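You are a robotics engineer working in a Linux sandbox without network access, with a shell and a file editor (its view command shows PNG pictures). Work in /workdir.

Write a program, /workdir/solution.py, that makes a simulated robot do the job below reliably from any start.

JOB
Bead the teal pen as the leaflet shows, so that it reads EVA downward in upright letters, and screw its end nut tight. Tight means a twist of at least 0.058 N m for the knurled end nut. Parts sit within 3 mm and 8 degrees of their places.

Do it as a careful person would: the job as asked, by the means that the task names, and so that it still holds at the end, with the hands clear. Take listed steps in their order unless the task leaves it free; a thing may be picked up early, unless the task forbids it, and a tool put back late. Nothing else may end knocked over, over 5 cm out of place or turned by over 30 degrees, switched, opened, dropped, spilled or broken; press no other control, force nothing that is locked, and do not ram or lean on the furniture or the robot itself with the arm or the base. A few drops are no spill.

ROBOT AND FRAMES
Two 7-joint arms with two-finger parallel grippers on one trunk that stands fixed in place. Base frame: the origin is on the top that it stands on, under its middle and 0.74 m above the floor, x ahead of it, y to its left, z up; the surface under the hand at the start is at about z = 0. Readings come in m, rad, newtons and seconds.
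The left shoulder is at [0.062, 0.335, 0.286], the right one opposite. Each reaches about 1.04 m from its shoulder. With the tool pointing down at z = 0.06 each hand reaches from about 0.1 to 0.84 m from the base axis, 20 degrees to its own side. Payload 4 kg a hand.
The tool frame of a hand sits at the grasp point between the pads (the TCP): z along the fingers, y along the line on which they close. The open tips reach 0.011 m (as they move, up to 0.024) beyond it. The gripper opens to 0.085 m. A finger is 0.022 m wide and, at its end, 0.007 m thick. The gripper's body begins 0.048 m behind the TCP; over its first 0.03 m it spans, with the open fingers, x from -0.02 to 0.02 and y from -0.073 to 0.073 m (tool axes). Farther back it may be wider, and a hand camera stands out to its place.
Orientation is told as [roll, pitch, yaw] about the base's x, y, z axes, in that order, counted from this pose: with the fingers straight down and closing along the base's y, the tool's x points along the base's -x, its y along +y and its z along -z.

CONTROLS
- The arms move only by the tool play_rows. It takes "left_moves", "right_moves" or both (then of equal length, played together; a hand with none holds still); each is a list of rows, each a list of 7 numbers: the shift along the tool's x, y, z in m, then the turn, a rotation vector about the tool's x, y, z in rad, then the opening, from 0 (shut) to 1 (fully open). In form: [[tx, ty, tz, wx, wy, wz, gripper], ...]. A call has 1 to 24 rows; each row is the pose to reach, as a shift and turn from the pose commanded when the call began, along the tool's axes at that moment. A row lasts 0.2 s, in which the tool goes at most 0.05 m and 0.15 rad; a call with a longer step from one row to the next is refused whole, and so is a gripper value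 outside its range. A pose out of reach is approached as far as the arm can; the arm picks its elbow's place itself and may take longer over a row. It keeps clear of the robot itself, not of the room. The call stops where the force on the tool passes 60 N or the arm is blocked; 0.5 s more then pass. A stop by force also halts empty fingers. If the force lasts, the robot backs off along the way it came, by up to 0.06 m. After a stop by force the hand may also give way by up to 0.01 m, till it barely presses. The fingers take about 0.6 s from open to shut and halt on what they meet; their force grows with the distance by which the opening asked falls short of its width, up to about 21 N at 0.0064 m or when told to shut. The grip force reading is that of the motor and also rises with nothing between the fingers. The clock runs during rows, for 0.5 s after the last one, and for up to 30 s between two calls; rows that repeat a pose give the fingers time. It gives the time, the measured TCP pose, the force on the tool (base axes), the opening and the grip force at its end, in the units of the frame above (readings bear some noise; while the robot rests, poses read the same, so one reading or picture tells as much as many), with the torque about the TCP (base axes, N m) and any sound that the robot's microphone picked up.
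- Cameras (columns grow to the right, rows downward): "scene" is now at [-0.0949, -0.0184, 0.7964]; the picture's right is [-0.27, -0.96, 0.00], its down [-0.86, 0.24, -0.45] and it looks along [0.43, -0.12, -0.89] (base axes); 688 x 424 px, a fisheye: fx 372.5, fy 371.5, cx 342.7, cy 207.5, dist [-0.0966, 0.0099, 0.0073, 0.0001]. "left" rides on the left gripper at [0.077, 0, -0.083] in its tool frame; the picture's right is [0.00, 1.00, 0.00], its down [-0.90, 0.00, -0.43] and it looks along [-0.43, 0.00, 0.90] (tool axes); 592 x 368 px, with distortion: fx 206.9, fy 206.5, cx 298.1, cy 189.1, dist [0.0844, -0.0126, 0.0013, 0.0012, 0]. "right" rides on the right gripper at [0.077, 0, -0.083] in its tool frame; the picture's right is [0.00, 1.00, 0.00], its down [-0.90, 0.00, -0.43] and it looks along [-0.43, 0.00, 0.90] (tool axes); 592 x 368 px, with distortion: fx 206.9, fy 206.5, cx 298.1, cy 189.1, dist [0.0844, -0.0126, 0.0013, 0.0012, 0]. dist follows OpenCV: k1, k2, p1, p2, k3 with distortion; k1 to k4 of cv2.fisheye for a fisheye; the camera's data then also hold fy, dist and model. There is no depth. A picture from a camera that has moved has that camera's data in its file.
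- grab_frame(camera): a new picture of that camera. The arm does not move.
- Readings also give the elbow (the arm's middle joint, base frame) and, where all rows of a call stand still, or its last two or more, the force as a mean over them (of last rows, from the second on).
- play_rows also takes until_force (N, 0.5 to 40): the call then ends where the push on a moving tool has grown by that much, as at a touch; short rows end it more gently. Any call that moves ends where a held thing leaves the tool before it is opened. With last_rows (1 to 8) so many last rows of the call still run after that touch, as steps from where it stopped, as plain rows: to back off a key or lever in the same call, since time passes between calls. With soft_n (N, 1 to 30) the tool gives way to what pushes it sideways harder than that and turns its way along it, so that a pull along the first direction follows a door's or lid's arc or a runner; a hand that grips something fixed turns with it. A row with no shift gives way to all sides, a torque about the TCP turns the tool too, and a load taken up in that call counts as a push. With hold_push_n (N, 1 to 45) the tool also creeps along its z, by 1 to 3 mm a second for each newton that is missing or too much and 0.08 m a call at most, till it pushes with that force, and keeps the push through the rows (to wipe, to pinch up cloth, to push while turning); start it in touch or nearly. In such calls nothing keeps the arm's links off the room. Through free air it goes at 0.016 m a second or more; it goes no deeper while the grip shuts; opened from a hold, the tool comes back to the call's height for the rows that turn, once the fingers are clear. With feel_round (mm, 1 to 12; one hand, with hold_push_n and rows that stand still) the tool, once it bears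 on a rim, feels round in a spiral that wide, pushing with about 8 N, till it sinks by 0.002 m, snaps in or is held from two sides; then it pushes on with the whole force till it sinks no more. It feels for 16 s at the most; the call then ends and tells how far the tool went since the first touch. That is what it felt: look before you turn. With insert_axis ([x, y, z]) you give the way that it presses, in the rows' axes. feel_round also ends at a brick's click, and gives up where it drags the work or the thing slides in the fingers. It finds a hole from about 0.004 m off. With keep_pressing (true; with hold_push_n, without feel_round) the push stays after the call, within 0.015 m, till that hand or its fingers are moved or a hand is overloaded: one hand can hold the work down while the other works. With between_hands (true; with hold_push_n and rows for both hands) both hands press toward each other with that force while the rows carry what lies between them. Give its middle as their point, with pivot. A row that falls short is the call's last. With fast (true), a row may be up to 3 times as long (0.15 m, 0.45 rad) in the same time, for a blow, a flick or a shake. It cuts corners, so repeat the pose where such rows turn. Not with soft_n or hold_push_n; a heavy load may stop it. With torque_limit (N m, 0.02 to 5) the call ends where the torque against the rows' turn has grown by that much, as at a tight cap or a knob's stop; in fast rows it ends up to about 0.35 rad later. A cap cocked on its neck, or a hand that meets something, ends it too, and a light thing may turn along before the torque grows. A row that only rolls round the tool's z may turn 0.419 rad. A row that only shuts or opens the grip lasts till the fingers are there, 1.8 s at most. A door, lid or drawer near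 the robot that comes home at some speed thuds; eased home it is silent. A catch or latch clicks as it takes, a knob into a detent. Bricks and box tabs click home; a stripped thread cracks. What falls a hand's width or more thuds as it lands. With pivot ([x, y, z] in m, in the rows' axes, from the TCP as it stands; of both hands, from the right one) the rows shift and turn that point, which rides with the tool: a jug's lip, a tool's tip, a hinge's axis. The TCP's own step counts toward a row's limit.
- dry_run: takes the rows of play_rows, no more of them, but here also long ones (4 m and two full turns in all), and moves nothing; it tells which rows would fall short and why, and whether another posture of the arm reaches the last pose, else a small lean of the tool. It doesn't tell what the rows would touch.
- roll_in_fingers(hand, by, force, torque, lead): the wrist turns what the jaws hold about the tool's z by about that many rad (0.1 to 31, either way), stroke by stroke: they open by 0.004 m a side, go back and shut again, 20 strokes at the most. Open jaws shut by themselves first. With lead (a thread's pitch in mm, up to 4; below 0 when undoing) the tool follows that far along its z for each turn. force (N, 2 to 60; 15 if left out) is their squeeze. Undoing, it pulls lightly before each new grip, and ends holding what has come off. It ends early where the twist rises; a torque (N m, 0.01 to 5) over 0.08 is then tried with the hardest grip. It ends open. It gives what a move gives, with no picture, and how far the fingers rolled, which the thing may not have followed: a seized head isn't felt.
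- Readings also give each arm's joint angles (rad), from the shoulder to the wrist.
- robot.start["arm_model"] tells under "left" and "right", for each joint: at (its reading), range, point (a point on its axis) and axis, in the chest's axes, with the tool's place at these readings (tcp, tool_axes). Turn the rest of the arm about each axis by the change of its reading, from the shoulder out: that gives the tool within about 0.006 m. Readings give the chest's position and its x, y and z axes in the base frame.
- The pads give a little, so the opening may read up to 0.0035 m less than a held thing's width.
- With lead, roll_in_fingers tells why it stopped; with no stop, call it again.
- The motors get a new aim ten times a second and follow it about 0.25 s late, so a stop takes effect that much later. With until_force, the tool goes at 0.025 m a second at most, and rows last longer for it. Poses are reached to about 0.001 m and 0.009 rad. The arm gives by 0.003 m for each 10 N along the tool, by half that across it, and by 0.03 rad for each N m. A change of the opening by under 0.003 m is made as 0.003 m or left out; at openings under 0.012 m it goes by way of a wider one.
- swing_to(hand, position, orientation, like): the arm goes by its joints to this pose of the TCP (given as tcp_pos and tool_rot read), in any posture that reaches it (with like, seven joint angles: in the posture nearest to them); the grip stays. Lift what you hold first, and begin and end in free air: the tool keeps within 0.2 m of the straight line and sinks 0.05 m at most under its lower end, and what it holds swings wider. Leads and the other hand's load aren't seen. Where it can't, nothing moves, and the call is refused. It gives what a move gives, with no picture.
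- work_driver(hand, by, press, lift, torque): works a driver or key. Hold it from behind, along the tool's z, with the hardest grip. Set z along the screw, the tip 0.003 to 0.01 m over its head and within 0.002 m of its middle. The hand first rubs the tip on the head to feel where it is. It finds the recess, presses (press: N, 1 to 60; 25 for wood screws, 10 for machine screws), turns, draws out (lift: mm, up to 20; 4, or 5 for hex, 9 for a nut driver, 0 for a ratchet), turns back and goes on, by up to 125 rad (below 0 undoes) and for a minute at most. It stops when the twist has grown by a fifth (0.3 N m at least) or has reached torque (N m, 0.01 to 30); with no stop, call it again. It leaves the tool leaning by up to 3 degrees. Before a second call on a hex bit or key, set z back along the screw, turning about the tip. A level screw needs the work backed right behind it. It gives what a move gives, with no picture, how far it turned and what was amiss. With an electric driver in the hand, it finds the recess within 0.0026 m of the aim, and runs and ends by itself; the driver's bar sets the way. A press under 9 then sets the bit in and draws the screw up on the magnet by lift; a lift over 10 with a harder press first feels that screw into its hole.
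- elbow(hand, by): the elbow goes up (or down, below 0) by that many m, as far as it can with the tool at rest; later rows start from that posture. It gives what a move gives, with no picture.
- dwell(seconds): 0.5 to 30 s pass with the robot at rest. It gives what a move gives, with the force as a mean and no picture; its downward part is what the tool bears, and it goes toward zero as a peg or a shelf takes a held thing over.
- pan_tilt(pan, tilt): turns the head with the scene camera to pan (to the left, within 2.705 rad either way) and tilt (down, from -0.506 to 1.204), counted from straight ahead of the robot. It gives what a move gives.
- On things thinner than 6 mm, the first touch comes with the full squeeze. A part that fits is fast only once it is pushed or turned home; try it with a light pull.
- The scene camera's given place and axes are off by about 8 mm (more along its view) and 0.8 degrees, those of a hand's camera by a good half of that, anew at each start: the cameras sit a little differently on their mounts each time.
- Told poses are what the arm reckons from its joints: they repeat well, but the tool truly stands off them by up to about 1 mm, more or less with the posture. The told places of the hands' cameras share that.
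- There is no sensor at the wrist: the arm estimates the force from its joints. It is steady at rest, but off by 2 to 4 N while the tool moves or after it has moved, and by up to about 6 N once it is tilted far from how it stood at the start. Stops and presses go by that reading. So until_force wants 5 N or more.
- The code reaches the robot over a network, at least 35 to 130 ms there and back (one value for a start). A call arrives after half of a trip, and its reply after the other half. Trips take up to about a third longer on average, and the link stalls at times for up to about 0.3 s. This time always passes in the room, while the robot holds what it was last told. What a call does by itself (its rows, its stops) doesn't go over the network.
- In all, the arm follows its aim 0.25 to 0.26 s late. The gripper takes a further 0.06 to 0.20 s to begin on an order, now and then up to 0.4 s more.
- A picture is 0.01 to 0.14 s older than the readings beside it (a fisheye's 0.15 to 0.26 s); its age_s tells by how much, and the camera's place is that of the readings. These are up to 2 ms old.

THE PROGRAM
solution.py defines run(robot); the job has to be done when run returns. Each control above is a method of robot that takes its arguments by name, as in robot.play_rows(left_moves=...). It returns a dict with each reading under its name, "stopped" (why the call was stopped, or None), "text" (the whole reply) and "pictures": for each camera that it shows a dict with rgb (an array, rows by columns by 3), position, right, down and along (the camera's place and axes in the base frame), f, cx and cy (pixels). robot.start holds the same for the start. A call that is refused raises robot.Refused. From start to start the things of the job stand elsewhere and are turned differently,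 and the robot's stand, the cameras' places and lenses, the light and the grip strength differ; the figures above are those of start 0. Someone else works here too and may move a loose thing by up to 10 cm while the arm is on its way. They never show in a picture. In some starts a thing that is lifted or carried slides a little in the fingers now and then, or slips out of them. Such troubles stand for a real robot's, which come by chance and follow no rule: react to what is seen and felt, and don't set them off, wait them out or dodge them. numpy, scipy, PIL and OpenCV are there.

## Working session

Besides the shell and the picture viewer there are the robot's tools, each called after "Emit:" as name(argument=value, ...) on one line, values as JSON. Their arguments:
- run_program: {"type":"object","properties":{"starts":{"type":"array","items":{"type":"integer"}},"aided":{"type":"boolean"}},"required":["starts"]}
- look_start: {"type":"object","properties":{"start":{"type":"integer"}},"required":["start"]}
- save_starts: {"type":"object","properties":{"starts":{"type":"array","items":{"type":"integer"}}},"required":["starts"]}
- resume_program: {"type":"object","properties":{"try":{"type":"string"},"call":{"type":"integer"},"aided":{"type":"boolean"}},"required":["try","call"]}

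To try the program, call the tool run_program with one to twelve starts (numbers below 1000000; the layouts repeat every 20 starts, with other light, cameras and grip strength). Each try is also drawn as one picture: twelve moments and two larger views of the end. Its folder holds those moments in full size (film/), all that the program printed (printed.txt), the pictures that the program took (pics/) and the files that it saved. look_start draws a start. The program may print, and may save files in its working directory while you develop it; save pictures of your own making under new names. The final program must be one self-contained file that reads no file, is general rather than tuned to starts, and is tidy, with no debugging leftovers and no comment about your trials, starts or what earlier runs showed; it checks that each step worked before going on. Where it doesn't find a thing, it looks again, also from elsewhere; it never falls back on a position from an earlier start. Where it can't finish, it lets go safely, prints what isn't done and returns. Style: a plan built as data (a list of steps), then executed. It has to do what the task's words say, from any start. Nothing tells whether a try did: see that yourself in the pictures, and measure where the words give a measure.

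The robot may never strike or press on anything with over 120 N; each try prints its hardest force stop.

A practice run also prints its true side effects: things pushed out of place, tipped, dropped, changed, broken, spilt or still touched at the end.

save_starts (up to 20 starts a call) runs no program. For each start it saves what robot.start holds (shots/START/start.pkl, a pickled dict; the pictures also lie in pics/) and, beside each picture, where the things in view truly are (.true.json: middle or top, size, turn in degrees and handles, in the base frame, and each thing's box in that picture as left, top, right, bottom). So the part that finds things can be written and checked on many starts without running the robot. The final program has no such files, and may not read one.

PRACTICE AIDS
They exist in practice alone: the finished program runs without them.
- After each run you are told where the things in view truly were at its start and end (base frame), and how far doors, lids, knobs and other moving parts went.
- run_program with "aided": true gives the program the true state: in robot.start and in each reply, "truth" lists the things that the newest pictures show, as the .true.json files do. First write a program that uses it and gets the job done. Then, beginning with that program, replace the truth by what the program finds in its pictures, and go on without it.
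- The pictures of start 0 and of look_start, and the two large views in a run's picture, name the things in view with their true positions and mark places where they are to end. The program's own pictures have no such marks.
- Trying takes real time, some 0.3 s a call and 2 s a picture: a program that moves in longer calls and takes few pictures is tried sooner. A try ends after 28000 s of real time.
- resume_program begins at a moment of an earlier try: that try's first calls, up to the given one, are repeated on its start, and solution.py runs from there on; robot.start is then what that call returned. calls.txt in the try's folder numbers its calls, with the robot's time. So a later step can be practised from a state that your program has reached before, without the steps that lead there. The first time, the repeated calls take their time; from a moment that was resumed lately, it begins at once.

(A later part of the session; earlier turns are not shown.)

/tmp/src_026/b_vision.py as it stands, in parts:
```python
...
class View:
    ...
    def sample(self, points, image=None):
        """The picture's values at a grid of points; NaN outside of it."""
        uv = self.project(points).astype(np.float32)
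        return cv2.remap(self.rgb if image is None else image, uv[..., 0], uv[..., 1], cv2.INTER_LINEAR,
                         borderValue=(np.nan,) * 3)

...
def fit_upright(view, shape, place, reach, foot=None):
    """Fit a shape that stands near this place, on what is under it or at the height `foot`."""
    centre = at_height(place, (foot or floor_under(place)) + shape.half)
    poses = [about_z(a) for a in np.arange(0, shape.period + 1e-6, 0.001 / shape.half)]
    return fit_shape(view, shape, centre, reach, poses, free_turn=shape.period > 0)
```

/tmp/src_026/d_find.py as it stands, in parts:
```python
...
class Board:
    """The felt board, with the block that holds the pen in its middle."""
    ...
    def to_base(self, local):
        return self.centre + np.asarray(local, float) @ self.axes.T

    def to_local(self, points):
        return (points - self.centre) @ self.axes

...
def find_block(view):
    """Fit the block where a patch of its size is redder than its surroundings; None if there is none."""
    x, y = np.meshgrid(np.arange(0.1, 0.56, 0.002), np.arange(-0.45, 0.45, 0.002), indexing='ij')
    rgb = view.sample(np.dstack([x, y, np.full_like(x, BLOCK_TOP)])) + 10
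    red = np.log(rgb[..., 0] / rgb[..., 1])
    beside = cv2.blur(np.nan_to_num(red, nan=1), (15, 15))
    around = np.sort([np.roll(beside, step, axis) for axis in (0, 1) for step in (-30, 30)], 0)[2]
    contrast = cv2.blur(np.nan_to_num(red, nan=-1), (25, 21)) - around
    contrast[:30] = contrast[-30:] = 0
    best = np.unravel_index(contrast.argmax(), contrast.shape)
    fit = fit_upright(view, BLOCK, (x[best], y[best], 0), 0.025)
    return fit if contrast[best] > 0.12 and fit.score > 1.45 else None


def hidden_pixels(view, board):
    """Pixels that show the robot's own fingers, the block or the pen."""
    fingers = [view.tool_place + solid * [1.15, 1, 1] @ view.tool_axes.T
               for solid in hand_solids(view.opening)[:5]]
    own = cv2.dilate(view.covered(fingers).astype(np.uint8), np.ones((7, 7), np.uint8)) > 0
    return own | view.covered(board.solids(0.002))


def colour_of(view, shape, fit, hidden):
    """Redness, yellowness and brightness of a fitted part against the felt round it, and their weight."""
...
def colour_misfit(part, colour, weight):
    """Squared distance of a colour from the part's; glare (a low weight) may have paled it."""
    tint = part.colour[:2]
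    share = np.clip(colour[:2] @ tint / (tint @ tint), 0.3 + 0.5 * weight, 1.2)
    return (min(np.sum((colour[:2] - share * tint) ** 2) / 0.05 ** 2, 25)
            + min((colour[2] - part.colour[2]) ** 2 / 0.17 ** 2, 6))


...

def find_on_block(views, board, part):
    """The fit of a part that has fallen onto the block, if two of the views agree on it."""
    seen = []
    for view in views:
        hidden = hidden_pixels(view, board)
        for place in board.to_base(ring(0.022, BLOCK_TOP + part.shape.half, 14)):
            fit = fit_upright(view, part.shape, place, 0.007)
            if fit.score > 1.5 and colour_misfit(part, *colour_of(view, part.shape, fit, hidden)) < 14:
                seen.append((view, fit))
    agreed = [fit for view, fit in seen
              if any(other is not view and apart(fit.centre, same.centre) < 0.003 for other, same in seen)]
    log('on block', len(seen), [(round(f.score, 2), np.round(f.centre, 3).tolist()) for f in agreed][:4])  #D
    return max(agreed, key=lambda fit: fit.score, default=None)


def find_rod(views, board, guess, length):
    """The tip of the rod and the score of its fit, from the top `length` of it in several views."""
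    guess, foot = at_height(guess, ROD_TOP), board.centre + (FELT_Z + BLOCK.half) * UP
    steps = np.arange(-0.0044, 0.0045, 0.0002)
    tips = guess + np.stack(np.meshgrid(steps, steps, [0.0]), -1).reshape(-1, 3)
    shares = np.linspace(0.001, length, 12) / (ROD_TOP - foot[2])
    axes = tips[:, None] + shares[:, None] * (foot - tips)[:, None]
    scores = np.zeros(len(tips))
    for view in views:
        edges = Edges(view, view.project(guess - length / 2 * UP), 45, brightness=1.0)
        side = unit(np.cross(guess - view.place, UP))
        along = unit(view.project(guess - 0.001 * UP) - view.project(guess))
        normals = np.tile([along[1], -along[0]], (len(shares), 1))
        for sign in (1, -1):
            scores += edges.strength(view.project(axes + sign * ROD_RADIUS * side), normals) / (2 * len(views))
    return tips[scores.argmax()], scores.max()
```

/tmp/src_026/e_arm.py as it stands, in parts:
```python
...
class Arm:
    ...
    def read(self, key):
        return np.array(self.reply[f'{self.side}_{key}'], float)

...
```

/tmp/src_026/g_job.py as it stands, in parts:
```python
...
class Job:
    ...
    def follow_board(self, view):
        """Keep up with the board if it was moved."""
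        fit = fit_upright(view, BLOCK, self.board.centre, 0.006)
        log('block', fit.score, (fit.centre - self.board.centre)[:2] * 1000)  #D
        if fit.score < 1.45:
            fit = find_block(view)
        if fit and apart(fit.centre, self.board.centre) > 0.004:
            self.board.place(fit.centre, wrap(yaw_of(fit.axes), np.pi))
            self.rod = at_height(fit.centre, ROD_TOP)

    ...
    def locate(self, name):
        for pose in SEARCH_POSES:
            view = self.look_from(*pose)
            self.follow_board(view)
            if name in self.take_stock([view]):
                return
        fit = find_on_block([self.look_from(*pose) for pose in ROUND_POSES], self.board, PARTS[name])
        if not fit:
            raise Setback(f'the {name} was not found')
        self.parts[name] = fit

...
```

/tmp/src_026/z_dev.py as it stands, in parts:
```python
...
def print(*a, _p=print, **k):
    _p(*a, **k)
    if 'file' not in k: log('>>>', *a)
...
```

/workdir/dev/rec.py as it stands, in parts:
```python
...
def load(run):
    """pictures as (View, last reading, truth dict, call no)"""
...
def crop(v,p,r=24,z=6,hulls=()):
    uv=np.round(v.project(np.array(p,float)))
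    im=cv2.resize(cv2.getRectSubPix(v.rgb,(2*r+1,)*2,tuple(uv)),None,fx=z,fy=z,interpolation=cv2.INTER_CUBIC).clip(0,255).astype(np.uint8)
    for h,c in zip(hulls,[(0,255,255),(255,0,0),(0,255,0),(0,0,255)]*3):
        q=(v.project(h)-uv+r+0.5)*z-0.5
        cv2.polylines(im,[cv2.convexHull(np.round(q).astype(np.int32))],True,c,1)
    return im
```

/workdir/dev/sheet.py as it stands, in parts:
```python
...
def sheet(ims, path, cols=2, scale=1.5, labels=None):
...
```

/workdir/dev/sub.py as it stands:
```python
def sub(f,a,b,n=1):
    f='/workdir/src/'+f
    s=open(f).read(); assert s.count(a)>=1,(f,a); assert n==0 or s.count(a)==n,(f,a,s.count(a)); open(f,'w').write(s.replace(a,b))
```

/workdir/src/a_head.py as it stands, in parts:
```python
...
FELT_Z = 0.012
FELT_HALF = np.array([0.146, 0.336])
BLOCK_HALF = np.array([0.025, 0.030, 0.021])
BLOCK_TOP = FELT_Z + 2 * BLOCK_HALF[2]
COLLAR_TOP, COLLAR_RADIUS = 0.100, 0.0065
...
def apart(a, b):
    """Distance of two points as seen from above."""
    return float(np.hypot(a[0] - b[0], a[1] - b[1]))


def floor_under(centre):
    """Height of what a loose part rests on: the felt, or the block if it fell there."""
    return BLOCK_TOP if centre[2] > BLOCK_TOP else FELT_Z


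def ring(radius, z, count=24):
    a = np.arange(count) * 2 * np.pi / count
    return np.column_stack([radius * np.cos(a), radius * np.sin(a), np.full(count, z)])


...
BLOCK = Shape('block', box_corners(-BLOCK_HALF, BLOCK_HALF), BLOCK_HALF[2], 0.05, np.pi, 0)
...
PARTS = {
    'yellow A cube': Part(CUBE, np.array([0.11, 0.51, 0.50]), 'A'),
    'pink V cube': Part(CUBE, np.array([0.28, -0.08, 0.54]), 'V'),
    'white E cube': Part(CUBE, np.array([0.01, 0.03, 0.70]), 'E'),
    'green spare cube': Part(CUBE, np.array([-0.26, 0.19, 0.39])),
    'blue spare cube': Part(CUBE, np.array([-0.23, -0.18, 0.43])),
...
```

```bash
cd /workdir && cat > /tmp/ed.py <<'E'
exec(open('/workdir/dev/sub.py').read())
sub('a_head.py','''    """Height of what a loose part rests on: the felt, or the block if it fell there."""
    return BLOCK_TOP if centre[2] > BLOCK_TOP else FELT_Z
''','''    """Height of what a loose part rests on: the felt, or the block or the table if it fell there."""
    return BLOCK_TOP if centre[2] > BLOCK_TOP else FELT_Z if centre[2] > FELT_Z else 0.0
''')
sub('a_head.py','''FELT_HALF = np.array([0.146, 0.336])
''','''FELT_HALF = np.array([0.146, 0.336])
BOARD_HALF = FELT_HALF + 0.005
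''')
sub('d_find.py','''    fit = fit_upright(view, BLOCK, (x[best], y[best], 0), 0.025)
''','''    fit = fit_upright(view, BLOCK, (x[best], y[best]), 0.025, FELT_Z)
''')
sub('g_job.py','''        fit = fit_upright(view, BLOCK, self.board.centre, 0.006)
''','''        fit = fit_upright(view, BLOCK, self.board.centre, 0.006, FELT_Z)
''')
s=open('/workdir/src/d_find.py').read()
a=s.index('def find_on_block'); b=s.index('def find_rod')
s=s[:a]+'''def strays(view, board, part):
    """Places on the table round the board that have about the part's tint, best first."""
    x, y = np.meshgrid(np.arange(0.04, 0.56, 0.002), np.arange(-0.6, 0.6, 0.002), indexing='ij')
    grid = np.dstack([x, y, np.full_like(x, part.shape.half)])
    rgb = view.sample(grid) + 8
    on_board = (np.abs(board.to_local(grid)[..., :2]) < FELT_HALF).all(2)
    ratio = np.log(rgb / np.nanmedian(rgb[on_board], 0))
    misfit = np.linalg.norm(ratio[..., :2] - ratio[..., 1:] - part.colour[:2], axis=2)
    misfit = cv2.blur(np.where(on_board | np.isnan(misfit), 1, misfit), (6, 6))
    lows = (misfit <= cv2.erode(misfit, np.ones((15, 15)))) & (misfit < 0.1 + 0.5 * np.linalg.norm(part.colour[:2]))
    return grid[lows][np.argsort(misfit[lows])][:5]


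def find_astray(views, board, part):
    """The fit of a part that has fallen onto the block or rolled off the board, if two of the views agree on it."""
    shape, seen = part.shape, []
    for view in views:
        hidden = hidden_pixels(view, board)
        fits = [fit_upright(view, shape, place, 0.007) for place in board.to_base(ring(0.022, BLOCK_TOP + 0.01, 14))]
        fits = [fit for fit in fits if colour_misfit(part, *colour_of(view, shape, fit, hidden)) < 14]
        fits += [fit_upright(view, shape, place, 0.007) for place in strays(view, board, part)]
        seen += [(view, fit) for fit in fits if fit.score > 1.5]
    agreed = [fit for view, fit in seen
              if any(other is not view and apart(fit.centre, same.centre) < 0.004 for other, same in seen)]
    log('astray', len(seen), [(round(float(f.score), 2), np.round(f.centre, 3).tolist()) for f in agreed][:4])  #D
    return max(agreed, key=lambda fit: fit.score, default=None)


'''+s[b:]
open('/workdir/src/d_find.py','w').write(s)
sub('g_job.py','fit = find_on_block([','fit = find_astray([')
E
python3 /tmp/ed.py; cat > /tmp/a5.py <<'E'
exec(open('/workdir/dev/rec.py').read())
import re
def log(*a): print('   ',*a)
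for run,names in (('026_start96',PARTS),('025_start53',PARTS),('026_start86',['purple bead'])):
    P,rec=load(run)
    L=open(f'runs/{run}/log.txt').read()
    p=int(re.findall(r'c\d+ p(\d+) t\d+ on block',L)[0])
    views=[P[i][0] for i in range(p-3,p+1)]; T={}
    for i in range(p-3,p+1): T.update(P[i][2])
    board=Board(T['grey']['centre'],0.0)
    print(run,T['purple']['centre'])
    for n in names:
        if 'spare' in n: continue
        t=time.time(); f=find_astray(views,board,PARTS[n]); print(n,f and f.centre*1e3,round(time.time()-t,1))
    if run=='026_start86':
        ims=[crop(P[i][0],T['purple']['centre'],60,2) for i in (p-3,p-2,p-1,p,p+1)]
    else: ims0=[v.rgb.astype(np.uint8) for v in views]; sheet(ims0,f'/tmp/{run}.png',2,1,list('0123'))
sheet(ims,'/tmp/s.png',5,1,list('01234'))
E
python3 /tmp/a5.py
```

```text
026_start96 [0.145, 0.017, 0.009]
    astray 10 []
yellow A cube None 3.2
    astray 9 [(1.77, [0.145, 0.015, 0.008]), (2.23, [0.142, 0.017, 0.008])]
pink V cube [142.22  17.     8.  ] 2.9
    astray 4 []
white E cube None 3.3
    astray 4 []
purple bead None 1.2
    astray 9 []
end nut None 1.0
025_start53 [0.112, -0.074, 0.01]
    astray 13 []
yellow A cube None 3.5
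    astray 14 [(1.81, [0.106, -0.074, 0.008]), (2.04, [0.108, -0.075, 0.008])]
pink V cube [107.53 -74.53   8.  ] 3.1
    astray 10 []
white E cube None 3.3
    astray 3 []
purple bead None 1.1
    astray 16 []
end nut None 1.0
026_start86 [0.327, -0.094, 0.064]
    astray 9 [(2.16, [0.326, -0.093, 0.063]), (2.14, [0.326, -0.093, 0.063]), (2.26, [0.326, -0.094, 0.063]), (2.28, [0.326, -0.094, 0.063])]
purple bead [325.8  -93.52  63.  ] 1.1
```

View /tmp/026_start96.png

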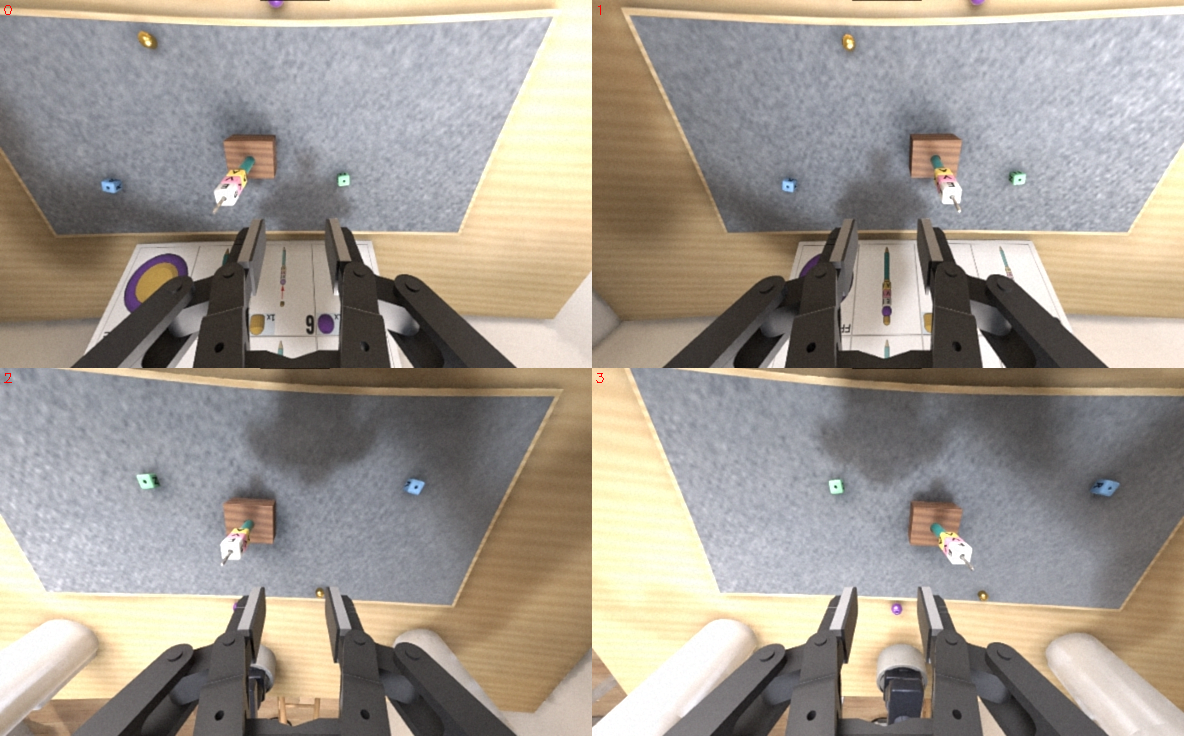

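View /tmp/s.png

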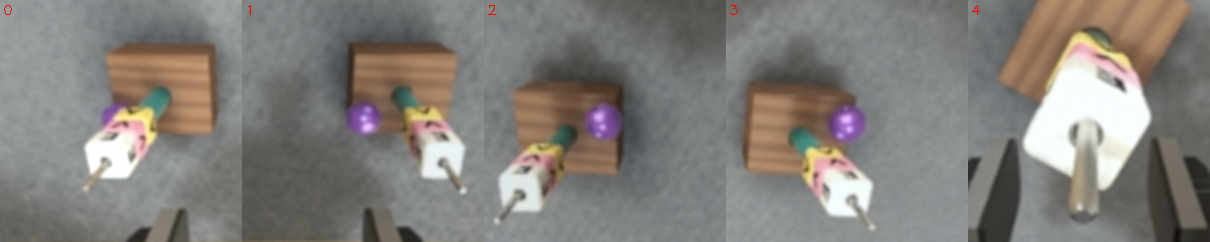

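```bash
cd /workdir; ls; wc -l src/*.py; cat build.py; cat src/a_head.py
```

```text
build.py
dev
pics
runs
shots
solution.py
src
start0
  137 src/a_head.py
  176 src/b_vision.py
   28 src/c_hand.py
  184 src/d_find.py
  115 src/d_read.py
  169 src/e_arm.py
  130 src/f_grasp.py
  550 src/g_job.py
   39 src/z_dev.py
 1528 total
import sys, glob, re
final = 'final' in sys.argv
text = ''.join(open(f).read() for f in sorted(glob.glob('src/*.py')) if not (final and 'z_dev' in f))
if final: text = ''.join(l for l in text.splitlines(True) if not l.rstrip().endswith('#D'))
open('solution.py', 'w').write(text)
compile(text, 'solution.py', 'exec'); print(len(text.splitlines()), 'lines')
"""Bead the teal pen (A, V, E, focal bead) and screw its end nut tight.

The right hand looks, picks and threads; the left hand keeps the pen from
spinning while the nut is screwed on. Lengths are in metres, in the base frame.
"""
from collections import namedtuple
from itertools import product

import cv2
import numpy as np
from scipy.ndimage import distance_transform_edt
from scipy.optimize import least_squares, linear_sum_assignment, minimize
from scipy.spatial import ConvexHull
from scipy.spatial.transform import Rotation

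# The kit.
FELT_Z = 0.012
FELT_HALF = np.array([0.146, 0.336])
BOARD_HALF = FELT_HALF + 0.005
BLOCK_HALF = np.array([0.025, 0.030, 0.021])
BLOCK_TOP = FELT_Z + 2 * BLOCK_HALF[2]
COLLAR_TOP, COLLAR_RADIUS = 0.100, 0.0065
ROD_TOP, ROD_RADIUS = 0.172, 0.0015
HOLE_RADIUS = 0.002

UP = np.array([0.0, 0.0, 1.0])
QUARTER = np.pi / 2


# ------------------------------------------------------------------ geometry

def turn(vector):
    return Rotation.from_rotvec(vector).as_matrix()


def turn_vector(matrix):
    return Rotation.from_matrix(matrix).as_rotvec()


def about_z(angle):
    c, s = np.cos(angle), np.sin(angle)
    return np.array([[c, -s, 0], [s, c, 0], [0, 0, 1]])


def leaning(heading, lean):
    """Axes whose z leans by this angle toward this heading."""
    return about_z(heading) @ turn([0, lean, 0])


def heading_of(vector):
    return float(np.arctan2(vector[1], vector[0]))


def settled(axis):
    """The axes in which a part comes to rest when it is let go with this axis for its up."""
    return leaning(heading_of(axis), QUARTER * round(np.arccos(np.clip(axis[2], -1, 1)) / QUARTER))


def yaw_of(axes):
    return float(np.arctan2(-axes[0, 1], axes[1, 1]))


def lean_of(axes):
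    return float(np.arccos(np.clip(axes[2, 2], -1, 1)))


def unit(vector):
    return np.asarray(vector, float) / np.linalg.norm(vector)


def wrap(angle, period=2 * np.pi):
    return (angle + period / 2) % period - period / 2


def at_height(point, z):
    return np.array([point[0], point[1], z])


def apart(a, b):
    """Distance of two points as seen from above."""
    return float(np.hypot(a[0] - b[0], a[1] - b[1]))


def floor_under(centre):
    """Height of what a loose part rests on: the felt, or the block or the table if it fell there."""
    return BLOCK_TOP if centre[2] > BLOCK_TOP else FELT_Z if centre[2] > FELT_Z else 0.0


def ring(radius, z, count=24):
    a = np.arange(count) * 2 * np.pi / count
    return np.column_stack([radius * np.cos(a), radius * np.sin(a), np.full(count, z)])


def box_corners(low, high):
    return np.array(np.meshgrid(*zip(low, high))).reshape(3, -1).T


def lathe(profile_mm):
    return np.vstack([ring(radius, z) for radius, z in profile_mm]) / 1000


def rounded_cube(half, corner):
    ball = np.vstack([ring(np.cos(a), np.sin(a), 16) for a in np.radians([-90, -45, 0, 45, 90])])
    return np.vstack([c + corner * ball[(ball * c > -1e-9).all(1)]
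                      for c in box_corners([corner - half] * 3, [half - corner] * 3)])


# Convex hull, half height, width between the pads, symmetry about the axis, weight of the hole in a fit.
Shape = namedtuple('Shape', 'name points half width period holed')
CUBE = Shape('cube', rounded_cube(0.008, 0.0016), 0.008, 0.016, QUARTER, 0.2)
BEAD = Shape('bead', lathe([(np.sqrt(10.25 ** 2 - z * z), z) for z in np.linspace(-9, 9, 13)]), 0.009, 0.020, 0, 0.2)
NUT = Shape('nut', lathe([(6.8, -7.5), (6.8, 3.2), (6.2, 4.9), (4.7, 6.3), (2.5, 7.2), (0.1, 7.5)]),
            0.0075, 0.0137, 0, 0)
BLOCK = Shape('block', box_corners(-BLOCK_HALF, BLOCK_HALF), BLOCK_HALF[2], 0.05, np.pi, 0)

# Redness, yellowness and brightness against the felt, as logarithms of ratios.
Part = namedtuple('Part', 'shape colour letter', defaults=[None])
PARTS = {
    'yellow A cube': Part(CUBE, np.array([0.11, 0.51, 0.50]), 'A'),
    'pink V cube': Part(CUBE, np.array([0.28, -0.08, 0.54]), 'V'),
    'white E cube': Part(CUBE, np.array([0.01, 0.03, 0.70]), 'E'),
    'green spare cube': Part(CUBE, np.array([-0.26, 0.19, 0.39])),
    'blue spare cube': Part(CUBE, np.array([-0.23, -0.18, 0.43])),
    'purple bead': Part(BEAD, np.array([0.35, -0.51, 0.03])),
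    'end nut': Part(NUT, np.array([0.16, 0.47, 0.02])),
}

# The letters as strokes (x0, y0, x1, y1), in mm from the middle of a face.
LETTERS = {
    'A': [(-3.3, -4.2, 0, 4.0), (0, 4.0, 3.3, -4.2), (-2.2, -1.6, 2.2, -1.6)],
    'V': [(-3.1, 4.0, 0, -4.2), (0, -4.2, 3.1, 4.0)],
    'E': [(-1.9, -3.8, -1.9, 3.6), (-1.9, 3.6, 2.2, 3.6), (-1.9, 0, 2.0, 0), (-1.9, -3.8, 2.2, -3.8)],
}


class Setback(Exception):
    """A step did not work out; it can be tried again."""
```

```bash
cd /workdir; cat src/b_vision.py src/c_hand.py
```

```text
# -------------------------------------------------------------------- camera

CAMERA_PLACE = np.array([0.0766, 0, -0.0825])
CAMERA_AXES = Rotation.from_matrix([[0, -0.9026, -0.4305], [1, 0, 0], [0, -0.4305, 0.9026]]).as_matrix()


class View:
    """A picture from a hand camera, with the pose of that hand."""

    def __init__(self, picture, opening, mount):
        self.rgb = picture['rgb'].astype(np.float32)
        self.opening = opening
        self.lens = np.array([[picture['f'], 0, picture['cx']], [0, picture['fy'], picture['cy']], [0, 0, 1]])
        self.dist = np.array(picture['dist'], float)
        axes = np.column_stack([picture[key] for key in ('right', 'down', 'along')])
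        self.told_axes = Rotation.from_matrix(axes).as_matrix()
        self.told_place = np.array(picture['position'], float)
        self.tool_axes = self.told_axes @ CAMERA_AXES.T
        self.tool_place = self.told_place - self.tool_axes @ CAMERA_PLACE
        self.set_mount(mount)

    def set_mount(self, mount):
        """The mount is the camera's shift and turn from its told pose."""
        self.place = self.told_place + self.told_axes @ mount[:3]
        self.axes = self.told_axes @ turn(mount[3:])

    def project(self, points):
        c = (points - self.place) @ self.axes
        depth = np.maximum(c[..., 2], 1e-4)
        x, y = c[..., 0] / depth, c[..., 1] / depth
        k1, k2, p1, p2, k3 = self.dist
        r2 = np.minimum(x * x + y * y, 4.0)
        gain = 1 + r2 * (k1 + r2 * (k2 + r2 * k3))
        u = x * gain + 2 * p1 * x * y + p2 * (r2 + 2 * x * x)
        v = y * gain + p1 * (r2 + 2 * y * y) + 2 * p2 * x * y
        return np.stack([u, v], -1) * np.diag(self.lens)[:2] + self.lens[:2, 2]

    def ray(self, pixel):
        x, y = cv2.undistortPointsIter(np.reshape(pixel, (1, 1, 2)).astype(float), self.lens, self.dist,
                                       None, None, (3, 30, 1e-9)).ravel()
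        return unit(self.axes @ [x, y, 1])

    def on_plane(self, pixel, point, normal=UP):
        ray = self.ray(pixel)
        return self.place + ray * ((point - self.place) @ normal) / (ray @ normal)

    def sample(self, points, image=None):
        """The picture's values at a grid of points; NaN outside of it."""
        uv = self.project(points).astype(np.float32)
        return cv2.remap(self.rgb if image is None else image, uv[..., 0], uv[..., 1], cv2.INTER_LINEAR,
                         borderValue=(np.nan,) * 3)

    def covered(self, solids):
        """Mask of the pixels that show any of these convex solids."""
        mask = np.zeros(self.rgb.shape[:2], np.uint8)
        for points in solids:
            uv = np.clip(self.project(points[(points - self.place) @ self.axes[:, 2] > 0.005]), -2000, 2000)
            if len(uv) > 2:
                cv2.fillConvexPoly(mask, cv2.convexHull(np.round(uv * 8).astype(np.int32)), 1, shift=3)
        return mask > 0


def triangulate(lines):
    """The point nearest to these lines, each given by two points."""
    across = [np.eye(3) - np.outer(unit(b - a), unit(b - a)) for a, b in lines]
    return np.linalg.solve(sum(across), sum(m @ a for m, (a, _) in zip(across, lines)))


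def calibrate(sightings):
    """The mount under which sightings (landmark, view, pixel, height) from several poses agree."""
    marks = np.array([s[0] for s in sightings])
    views = {id(s[1]): s[1] for s in sightings}.values()
    spread = np.array([0.004] * 3 + [0.008] * 3)

    def misfit(x):
        for view in views:
            view.set_mount(x * spread)
        places = np.array([view.on_plane(pixel, z * UP)[:2] for _, view, pixel, z in sightings])
        for mark in set(marks):
            places[marks == mark] -= places[marks == mark].mean(0)
        return np.r_[places.ravel() / 0.0003, x / 2]

    best = least_squares(misfit, np.zeros(6), loss='soft_l1', diff_step=None)
    return best.x * spread, 0.0003 * np.median(np.abs(misfit(best.x)[:-6]))


# ----------------------------------------------------------- fitting outlines

def outline(uv, count):
    """Evenly spaced points on the convex hull of these pixels, and their outward normals."""
    hull = cv2.convexHull(uv.astype(np.float32))[:, 0].astype(float)
    hull = np.vstack([hull, hull[:1]])
    along = np.r_[0, np.cumsum(np.hypot(*np.diff(hull, axis=0).T))]
    steps = along[np.argmin(hull[:, 1] + 1e-3 * hull[:, 0])] + np.arange(count) * along[-1] / count

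    def at(t):
        return np.column_stack([np.interp(t % along[-1], along, hull[:, i]) for i in (0, 1)])

    edge = at(steps + 0.5) - at(steps - 0.5)
    return at(steps), np.column_stack([edge[:, 1], -edge[:, 0]]) / np.hypot(*edge.T)[:, None]


class Edges:
    """Gradients of brightness and colour round a pixel, relative to the local brightness."""
    ZOOM = 3

    def __init__(self, view, pixel, reach, brightness=0.5):
        reach = int(min(reach, 150))
        self.corner = np.round(pixel) - reach
        patch = cv2.getRectSubPix(view.rgb, (2 * reach + 1,) * 2, tuple(np.round(pixel)))
        patch = cv2.resize(patch, None, fx=self.ZOOM, fy=self.ZOOM, interpolation=cv2.INTER_CUBIC)
        patch = cv2.GaussianBlur(patch, (0, 0), 0.5 * self.ZOOM)
        tint = np.median(patch.reshape(-1, 3), 0) + 1
        patch *= tint.mean() / tint
        grey = patch.mean(2, keepdims=True)
        values = np.dstack([brightness * grey, patch - grey])
        level = (cv2.GaussianBlur(grey, (0, 0), 3 * self.ZOOM)[..., None] + 15) * 0.02 / self.ZOOM
        self.gradients = [np.gradient(values, axis=axis) / level for axis in (1, 0)]

    def across(self, uv, normals):
        q = ((uv - self.corner + 0.5) * self.ZOOM - 0.5).astype(np.float32).reshape(-1, len(normals), 2)
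        du, dv = (cv2.remap(g, q[..., 0], q[..., 1], cv2.INTER_LINEAR) for g in self.gradients)
        return du * normals[:, :1] + dv * normals[:, 1:]

    def strength(self, uv, normals):
        return np.log1p(np.linalg.norm(self.across(uv, normals), axis=-1)).mean(1)


def outline_score(view, edges, shape, centre, axes, shifts=np.zeros((1, 2))):
    """How well the picture's edges follow the shape in this pose, for each shift in pixels."""
    uv, normals = outline(view.project(centre + shape.points @ axes.T), 48)
    score = edges.strength(uv + shifts[:, None], normals)
    if shape.holed:
        uv, normals = outline(view.project(centre + ring(HOLE_RADIUS, shape.half, 12) @ axes.T), 12)
        score += shape.holed * np.log1p(np.maximum(edges.across(uv + shifts[:, None], normals)[..., 0], 0)).mean(1)
    return score


def polish(cost, size):
    """Minimum of the cost near zero; its arguments count in about pixels."""
    simplex = np.vstack([np.zeros(size), 0.5 * np.eye(size)]) - 0.12
    best = minimize(cost, np.zeros(size), method='Nelder-Mead',
                    options=dict(initial_simplex=simplex, xatol=0.03, fatol=1e-3, maxfev=40 * size))
    return best.x, best.fun


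Fit = namedtuple('Fit', 'centre axes score')


def fit_shape(view, shape, centre, reach, poses, normal=UP, free_turn=True):
    """Slide the shape in the plane through `centre`, in each of the poses, onto the picture's edges."""
    pixel = view.project(centre)
    scale = np.linalg.norm(view.project(centre + 0.001 * view.axes[:, 0]) - pixel) / 0.001
    size = np.abs(view.project(centre + shape.points) - pixel).max()
    edges = Edges(view, pixel, 1.4 * size + reach * scale + 4)
    steps = np.linspace(-reach * scale, reach * scale, int(min(reach * scale / 0.35 + 2, 41)))
    shifts = np.stack(np.meshgrid(steps, steps), -1).reshape(-1, 2)
    scores = np.array([outline_score(view, edges, shape, centre, axes, shifts) for axes in poses])
    i, j = np.unravel_index(scores.argmax(), scores.shape)
    centre = view.on_plane(pixel + shifts[j], centre, normal)
    plane = np.linalg.svd(normal[None])[2][1:] / scale

    def pose(x):
        return centre + x[:2] @ plane, turn(normal * x[2:].sum() * 0.001 / shape.half) @ poses[i]

    x, cost = polish(lambda x: -outline_score(view, edges, shape, *pose(x))[0], 3 if free_turn else 2)
    return Fit(*pose(x), -cost)


def fit_upright(view, shape, place, reach, foot=None):
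    """Fit a shape that stands near this place, on what is under it or at the height `foot`."""
    centre = at_height(place, (foot or floor_under(place)) + shape.half)
    poses = [about_z(a) for a in np.arange(0, shape.period + 1e-6, 0.001 / shape.half)]
    return fit_shape(view, shape, centre, reach, poses, free_turn=shape.period > 0)


# ----------------------------------------------------- the gripper as solids

TIP = 0.024
WRIST = 0.31
FULL_OPENING = 0.085


def hand_solids(opening):
    """Convex pieces of the gripper in its tool frame: pads and finger links, then body, plug and cameras."""
    gap = opening / 2
    tip = TIP - 0.013 * np.clip((opening - 0.03) / 0.055, 0, 1) ** 2

    def piece(*levels):
        return np.vstack([box_corners([-x, inner, z], [x, outer, z]) for z, x, inner, outer in levels])

    finger = [piece((tip, 0.011, gap, gap + 0.007), (tip - 0.006, 0.011, gap, gap + 0.013),
                    (tip - 0.038, 0.011, gap, gap + 0.013)),
              piece((tip - 0.036, 0.016, gap, gap + 0.014), (tip - 0.043, 0.018, gap, gap + 0.032),
                    (-0.066, 0.02, 0.005, max(0.067, gap + 0.031)), (-0.09, 0.02, 0.005, 0.062))]
    body = [piece((-0.048, 0.02, -0.02, 0.02), (-0.078, 0.02, -0.03, 0.03)),
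            np.vstack([ring(0.022, -0.065, 12), ring(0.04, -0.095, 12), ring(0.045, -0.36, 12)]),
            box_corners([-0.058, -0.018, -0.122], [-0.02, 0.018, -0.08]),
            box_corners([0.065, -0.016, -0.14], [0.102, 0.016, -0.078]),
            box_corners([0.02, -0.048, -0.18], [0.078, 0.048, -0.138]),
            box_corners([0.02, -0.016, -0.14], [0.07, 0.016, -0.09])]
    return finger + [solid * [1, -1, 1] for solid in finger] + body
```

```bash
cd /workdir; cat src/d_find.py
```

```text
# ------------------------------------------------------------ finding things

class Board:
    """The felt board, with the block that holds the pen in its middle."""

    def __init__(self, centre, yaw):
        self.stack_top = COLLAR_TOP
        self.place(centre, yaw)

    def place(self, centre, yaw):
        self.centre, self.yaw, self.axes = at_height(centre, 0), yaw, about_z(yaw)

    def to_base(self, local):
        return self.centre + np.asarray(local, float) @ self.axes.T

    def to_local(self, points):
        return (points - self.centre) @ self.axes

    def solids(self, margin):
        """The block, the pen with what is on it, and the rod."""
        def column(radius, low, high):
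            return self.to_base(np.vstack([ring(radius + margin, z, 12) for z in np.linspace(low, high + margin, 8)]))

        block = np.sign(BLOCK.points) * (BLOCK_HALF + margin) + (FELT_Z + BLOCK.half) * UP
        stack = COLLAR_RADIUS if self.stack_top <= COLLAR_TOP else 0.011
        return [self.to_base(block), column(COLLAR_RADIUS, FELT_Z, COLLAR_TOP),
                column(stack, COLLAR_TOP, self.stack_top), column(ROD_RADIUS, COLLAR_TOP, ROD_TOP)]


def find_block(view):
    """Fit the block where a patch of its size is redder than its surroundings; None if there is none."""
    x, y = np.meshgrid(np.arange(0.1, 0.56, 0.002), np.arange(-0.45, 0.45, 0.002), indexing='ij')
    rgb = view.sample(np.dstack([x, y, np.full_like(x, BLOCK_TOP)])) + 10
    red = np.log(rgb[..., 0] / rgb[..., 1])
    beside = cv2.blur(np.nan_to_num(red, nan=1), (15, 15))
    around = np.sort([np.roll(beside, step, axis) for axis in (0, 1) for step in (-30, 30)], 0)[2]
    contrast = cv2.blur(np.nan_to_num(red, nan=-1), (25, 21)) - around
    contrast[:30] = contrast[-30:] = 0
    best = np.unravel_index(contrast.argmax(), contrast.shape)
    fit = fit_upright(view, BLOCK, (x[best], y[best]), 0.025, FELT_Z)
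    return fit if contrast[best] > 0.12 and fit.score > 1.45 else None


def hidden_pixels(view, board):
    """Pixels that show the robot's own fingers, the block or the pen."""
    fingers = [view.tool_place + solid * [1.15, 1, 1] @ view.tool_axes.T
               for solid in hand_solids(view.opening)[:5]]
    own = cv2.dilate(view.covered(fingers).astype(np.uint8), np.ones((7, 7), np.uint8)) > 0
    return own | view.covered(board.solids(0.002))


def colour_of(view, shape, fit, hidden):
    """Redness, yellowness and brightness of a fitted part against the felt round it, and their weight."""
    body = shape.points @ fit.axes.T
    inside = view.covered([fit.centre + 0.9 * body]) & ~(hidden & (fit.centre[2] < BLOCK_TOP))
    around = view.covered([fit.centre + 3 * body]) & ~view.covered([fit.centre + 1.5 * body]) & ~hidden
    if inside.sum() < 10 or around.sum() < 10:
        return np.zeros(3), 0.0
    felt = np.median(view.rgb[around], 0) + 8
    pixels = view.rgb[inside]
    ratio = np.log((pixels + 8) / felt)
    light = ratio.mean(1)
    weight = (np.clip((252 - pixels.max(1)) / 12, 0, 1) * (light > np.percentile(light, 20))) + 0.01
    tint = np.average(ratio[:, :2] - ratio[:, 1:], 0, weight)
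    return np.r_[tint, np.percentile(light, 70)], float(weight.mean())


def blobs(view, board, hidden):
    """Places on the felt where something stands out by colour or brightness, strongest first."""
    x, y = np.meshgrid(*(np.arange(-half, half, 0.001) for half in FELT_HALF + 0.01), indexing='ij')
    grid = board.to_base(np.dstack([x, y, np.full_like(x, FELT_Z + CUBE.half)]))
    behind = board.to_local(view.place + (grid - view.place) * (view.place[2] - FELT_Z - 0.002)
                            / (view.place[2] - grid[..., 2:]))
    rgb = view.sample(grid, np.where(hidden[..., None], np.nan, view.rgb).astype(np.float32))
    seen = np.isfinite(rgb).all(2) & (np.abs(behind[..., :2]) < FELT_HALF - 0.003).all(2)
    if seen.sum() < 1000:
        return []
    nearest = distance_transform_edt(~cv2.erode(seen.astype(np.uint8), np.ones((9, 9))).astype(bool),
                                     return_distances=False, return_indices=True)
    rgb = np.nan_to_num(rgb)
    felt = cv2.medianBlur(cv2.blur(rgb[tuple(nearest)], (3, 3)).astype(np.uint8), 51).astype(np.float32)
    ratio = np.log((cv2.GaussianBlur(rgb, (0, 0), 1) + 8) / (felt + 8))
    colour = np.hypot(ratio[..., 0] - ratio[..., 1], ratio[..., 1] - ratio[..., 2]) / 0.25
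    bright = ratio.mean(2) / np.clip(0.8 * np.log(263 / (felt.mean(2) + 8)), 0.1, 0.45)
    seen = cv2.erode(seen.astype(np.uint8), np.ones((3, 3))) > 0
    strength = cv2.GaussianBlur(np.minimum(np.maximum(colour, bright), 1.3) * seen, (0, 0), 4)
    peaks = (strength >= cv2.dilate(strength, np.ones((17, 17)))) & (strength > 0.4)
    return list(grid[peaks][np.argsort(-strength[peaks])][:12])


def colour_misfit(part, colour, weight):
    """Squared distance of a colour from the part's; glare (a low weight) may have paled it."""
    tint = part.colour[:2]
    share = np.clip(colour[:2] @ tint / (tint @ tint), 0.3 + 0.5 * weight, 1.2)
    return (min(np.sum((colour[:2] - share * tint) ** 2) / 0.05 ** 2, 25)
            + min((colour[2] - part.colour[2]) ** 2 / 0.17 ** 2, 6))


Sighting = namedtuple('Sighting', 'view place fits costs weight')


def sight(view, place, hidden):
    """Fit every kind of part at this place and rate how well each one matches."""
    fits = {shape.name: fit_upright(view, shape, place, 0.007) for shape in (CUBE, BEAD, NUT)}
    colours = {shape.name: colour_of(view, shape, fits[shape.name], hidden) for shape in (CUBE, BEAD, NUT)}
    kind = max(fits, key=lambda k: fits[k].score)
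    if fits[kind].score < 1.4 or not colours[kind][1]:
        return None
    costs = {name: colour_misfit(part, *colours[part.shape.name])
             + min((fits[kind].score - fits[part.shape.name].score) / 0.05, 6) for name, part in PARTS.items()}
    return Sighting(view, fits[kind].centre, fits, costs, colours[kind][1])


def identify(views, board, names, known):
    """Match the things that lie on the felt with these names.

    Gives the sightings of each name that was found, and the places of all that was seen.
    """
    groups = []
    for view in views:
        hidden = hidden_pixels(view, board)
        places = blobs(view, board, hidden | view.covered([board.to_base(BLOCK.points + BLOCK_TOP * UP)]))
        for seen in filter(None, (sight(view, place, hidden) for place in places)):
            group = next((g for g in groups if apart(g[0].place, seen.place) < 0.009), None)
            if group is None:
                groups.append([seen])
            elif group[-1].view is not view:
                group.append(seen)
    costs = np.full((len(names), len(groups) + len(names)), 12.0)
    for i, name in enumerate(names):
        for j, group in enumerate(groups):
            stayed = name in known and apart(known[name].centre, group[0].place) < 0.006
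            costs[i, j] = (np.average([s.costs[name] for s in group], weights=[s.weight for s in group])
                           - 0.5 * (len(group) - 1) - 5 * stayed)
    found = {names[i]: groups[j] for i, j in zip(*linear_sum_assignment(costs)) if j < len(groups)}
    return found, [group[0].place for group in groups]


def strays(view, board, part):
    """Places on the table round the board that have about the part's tint, best first."""
    x, y = np.meshgrid(np.arange(0.04, 0.56, 0.002), np.arange(-0.6, 0.6, 0.002), indexing='ij')
    grid = np.dstack([x, y, np.full_like(x, part.shape.half)])
    rgb = view.sample(grid) + 8
    on_board = (np.abs(board.to_local(grid)[..., :2]) < FELT_HALF).all(2)
    ratio = np.log(rgb / np.nanmedian(rgb[on_board], 0))
    misfit = np.linalg.norm(ratio[..., :2] - ratio[..., 1:] - part.colour[:2], axis=2)
    misfit = cv2.blur(np.where(on_board | np.isnan(misfit), 1, misfit), (6, 6))
    lows = (misfit <= cv2.erode(misfit, np.ones((15, 15)))) & (misfit < 0.1 + 0.5 * np.linalg.norm(part.colour[:2]))
    return grid[lows][np.argsort(misfit[lows])][:5]


def find_astray(views, board, part):
    """The fit of a part that has fallen onto the block or rolled off the board, if two of the views agree on it."""
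    shape, seen = part.shape, []
    for view in views:
        hidden = hidden_pixels(view, board)
        fits = [fit_upright(view, shape, place, 0.007) for place in board.to_base(ring(0.022, BLOCK_TOP + 0.01, 14))]
        fits = [fit for fit in fits if colour_misfit(part, *colour_of(view, shape, fit, hidden)) < 14]
        fits += [fit_upright(view, shape, place, 0.007) for place in strays(view, board, part)]
        seen += [(view, fit) for fit in fits if fit.score > 1.5]
    agreed = [fit for view, fit in seen
              if any(other is not view and apart(fit.centre, same.centre) < 0.004 for other, same in seen)]
    log('astray', len(seen), [(round(float(f.score), 2), np.round(f.centre, 3).tolist()) for f in agreed][:4])  #D
    return max(agreed, key=lambda fit: fit.score, default=None)


def find_rod(views, board, guess, length):
    """The tip of the rod and the score of its fit, from the top `length` of it in several views."""
    guess, foot = at_height(guess, ROD_TOP), board.centre + (FELT_Z + BLOCK.half) * UP
    steps = np.arange(-0.0044, 0.0045, 0.0002)
    tips = guess + np.stack(np.meshgrid(steps, steps, [0.0]), -1).reshape(-1, 3)
    shares = np.linspace(0.001, length, 12) / (ROD_TOP - foot[2])
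    axes = tips[:, None] + shares[:, None] * (foot - tips)[:, None]
    scores = np.zeros(len(tips))
    for view in views:
        edges = Edges(view, view.project(guess - length / 2 * UP), 45, brightness=1.0)
        side = unit(np.cross(guess - view.place, UP))
        along = unit(view.project(guess - 0.001 * UP) - view.project(guess))
        normals = np.tile([along[1], -along[0]], (len(shares), 1))
        for sign in (1, -1):
            scores += edges.strength(view.project(axes + sign * ROD_RADIUS * side), normals) / (2 * len(views))
    return tips[scores.argmax()], scores.max()
```

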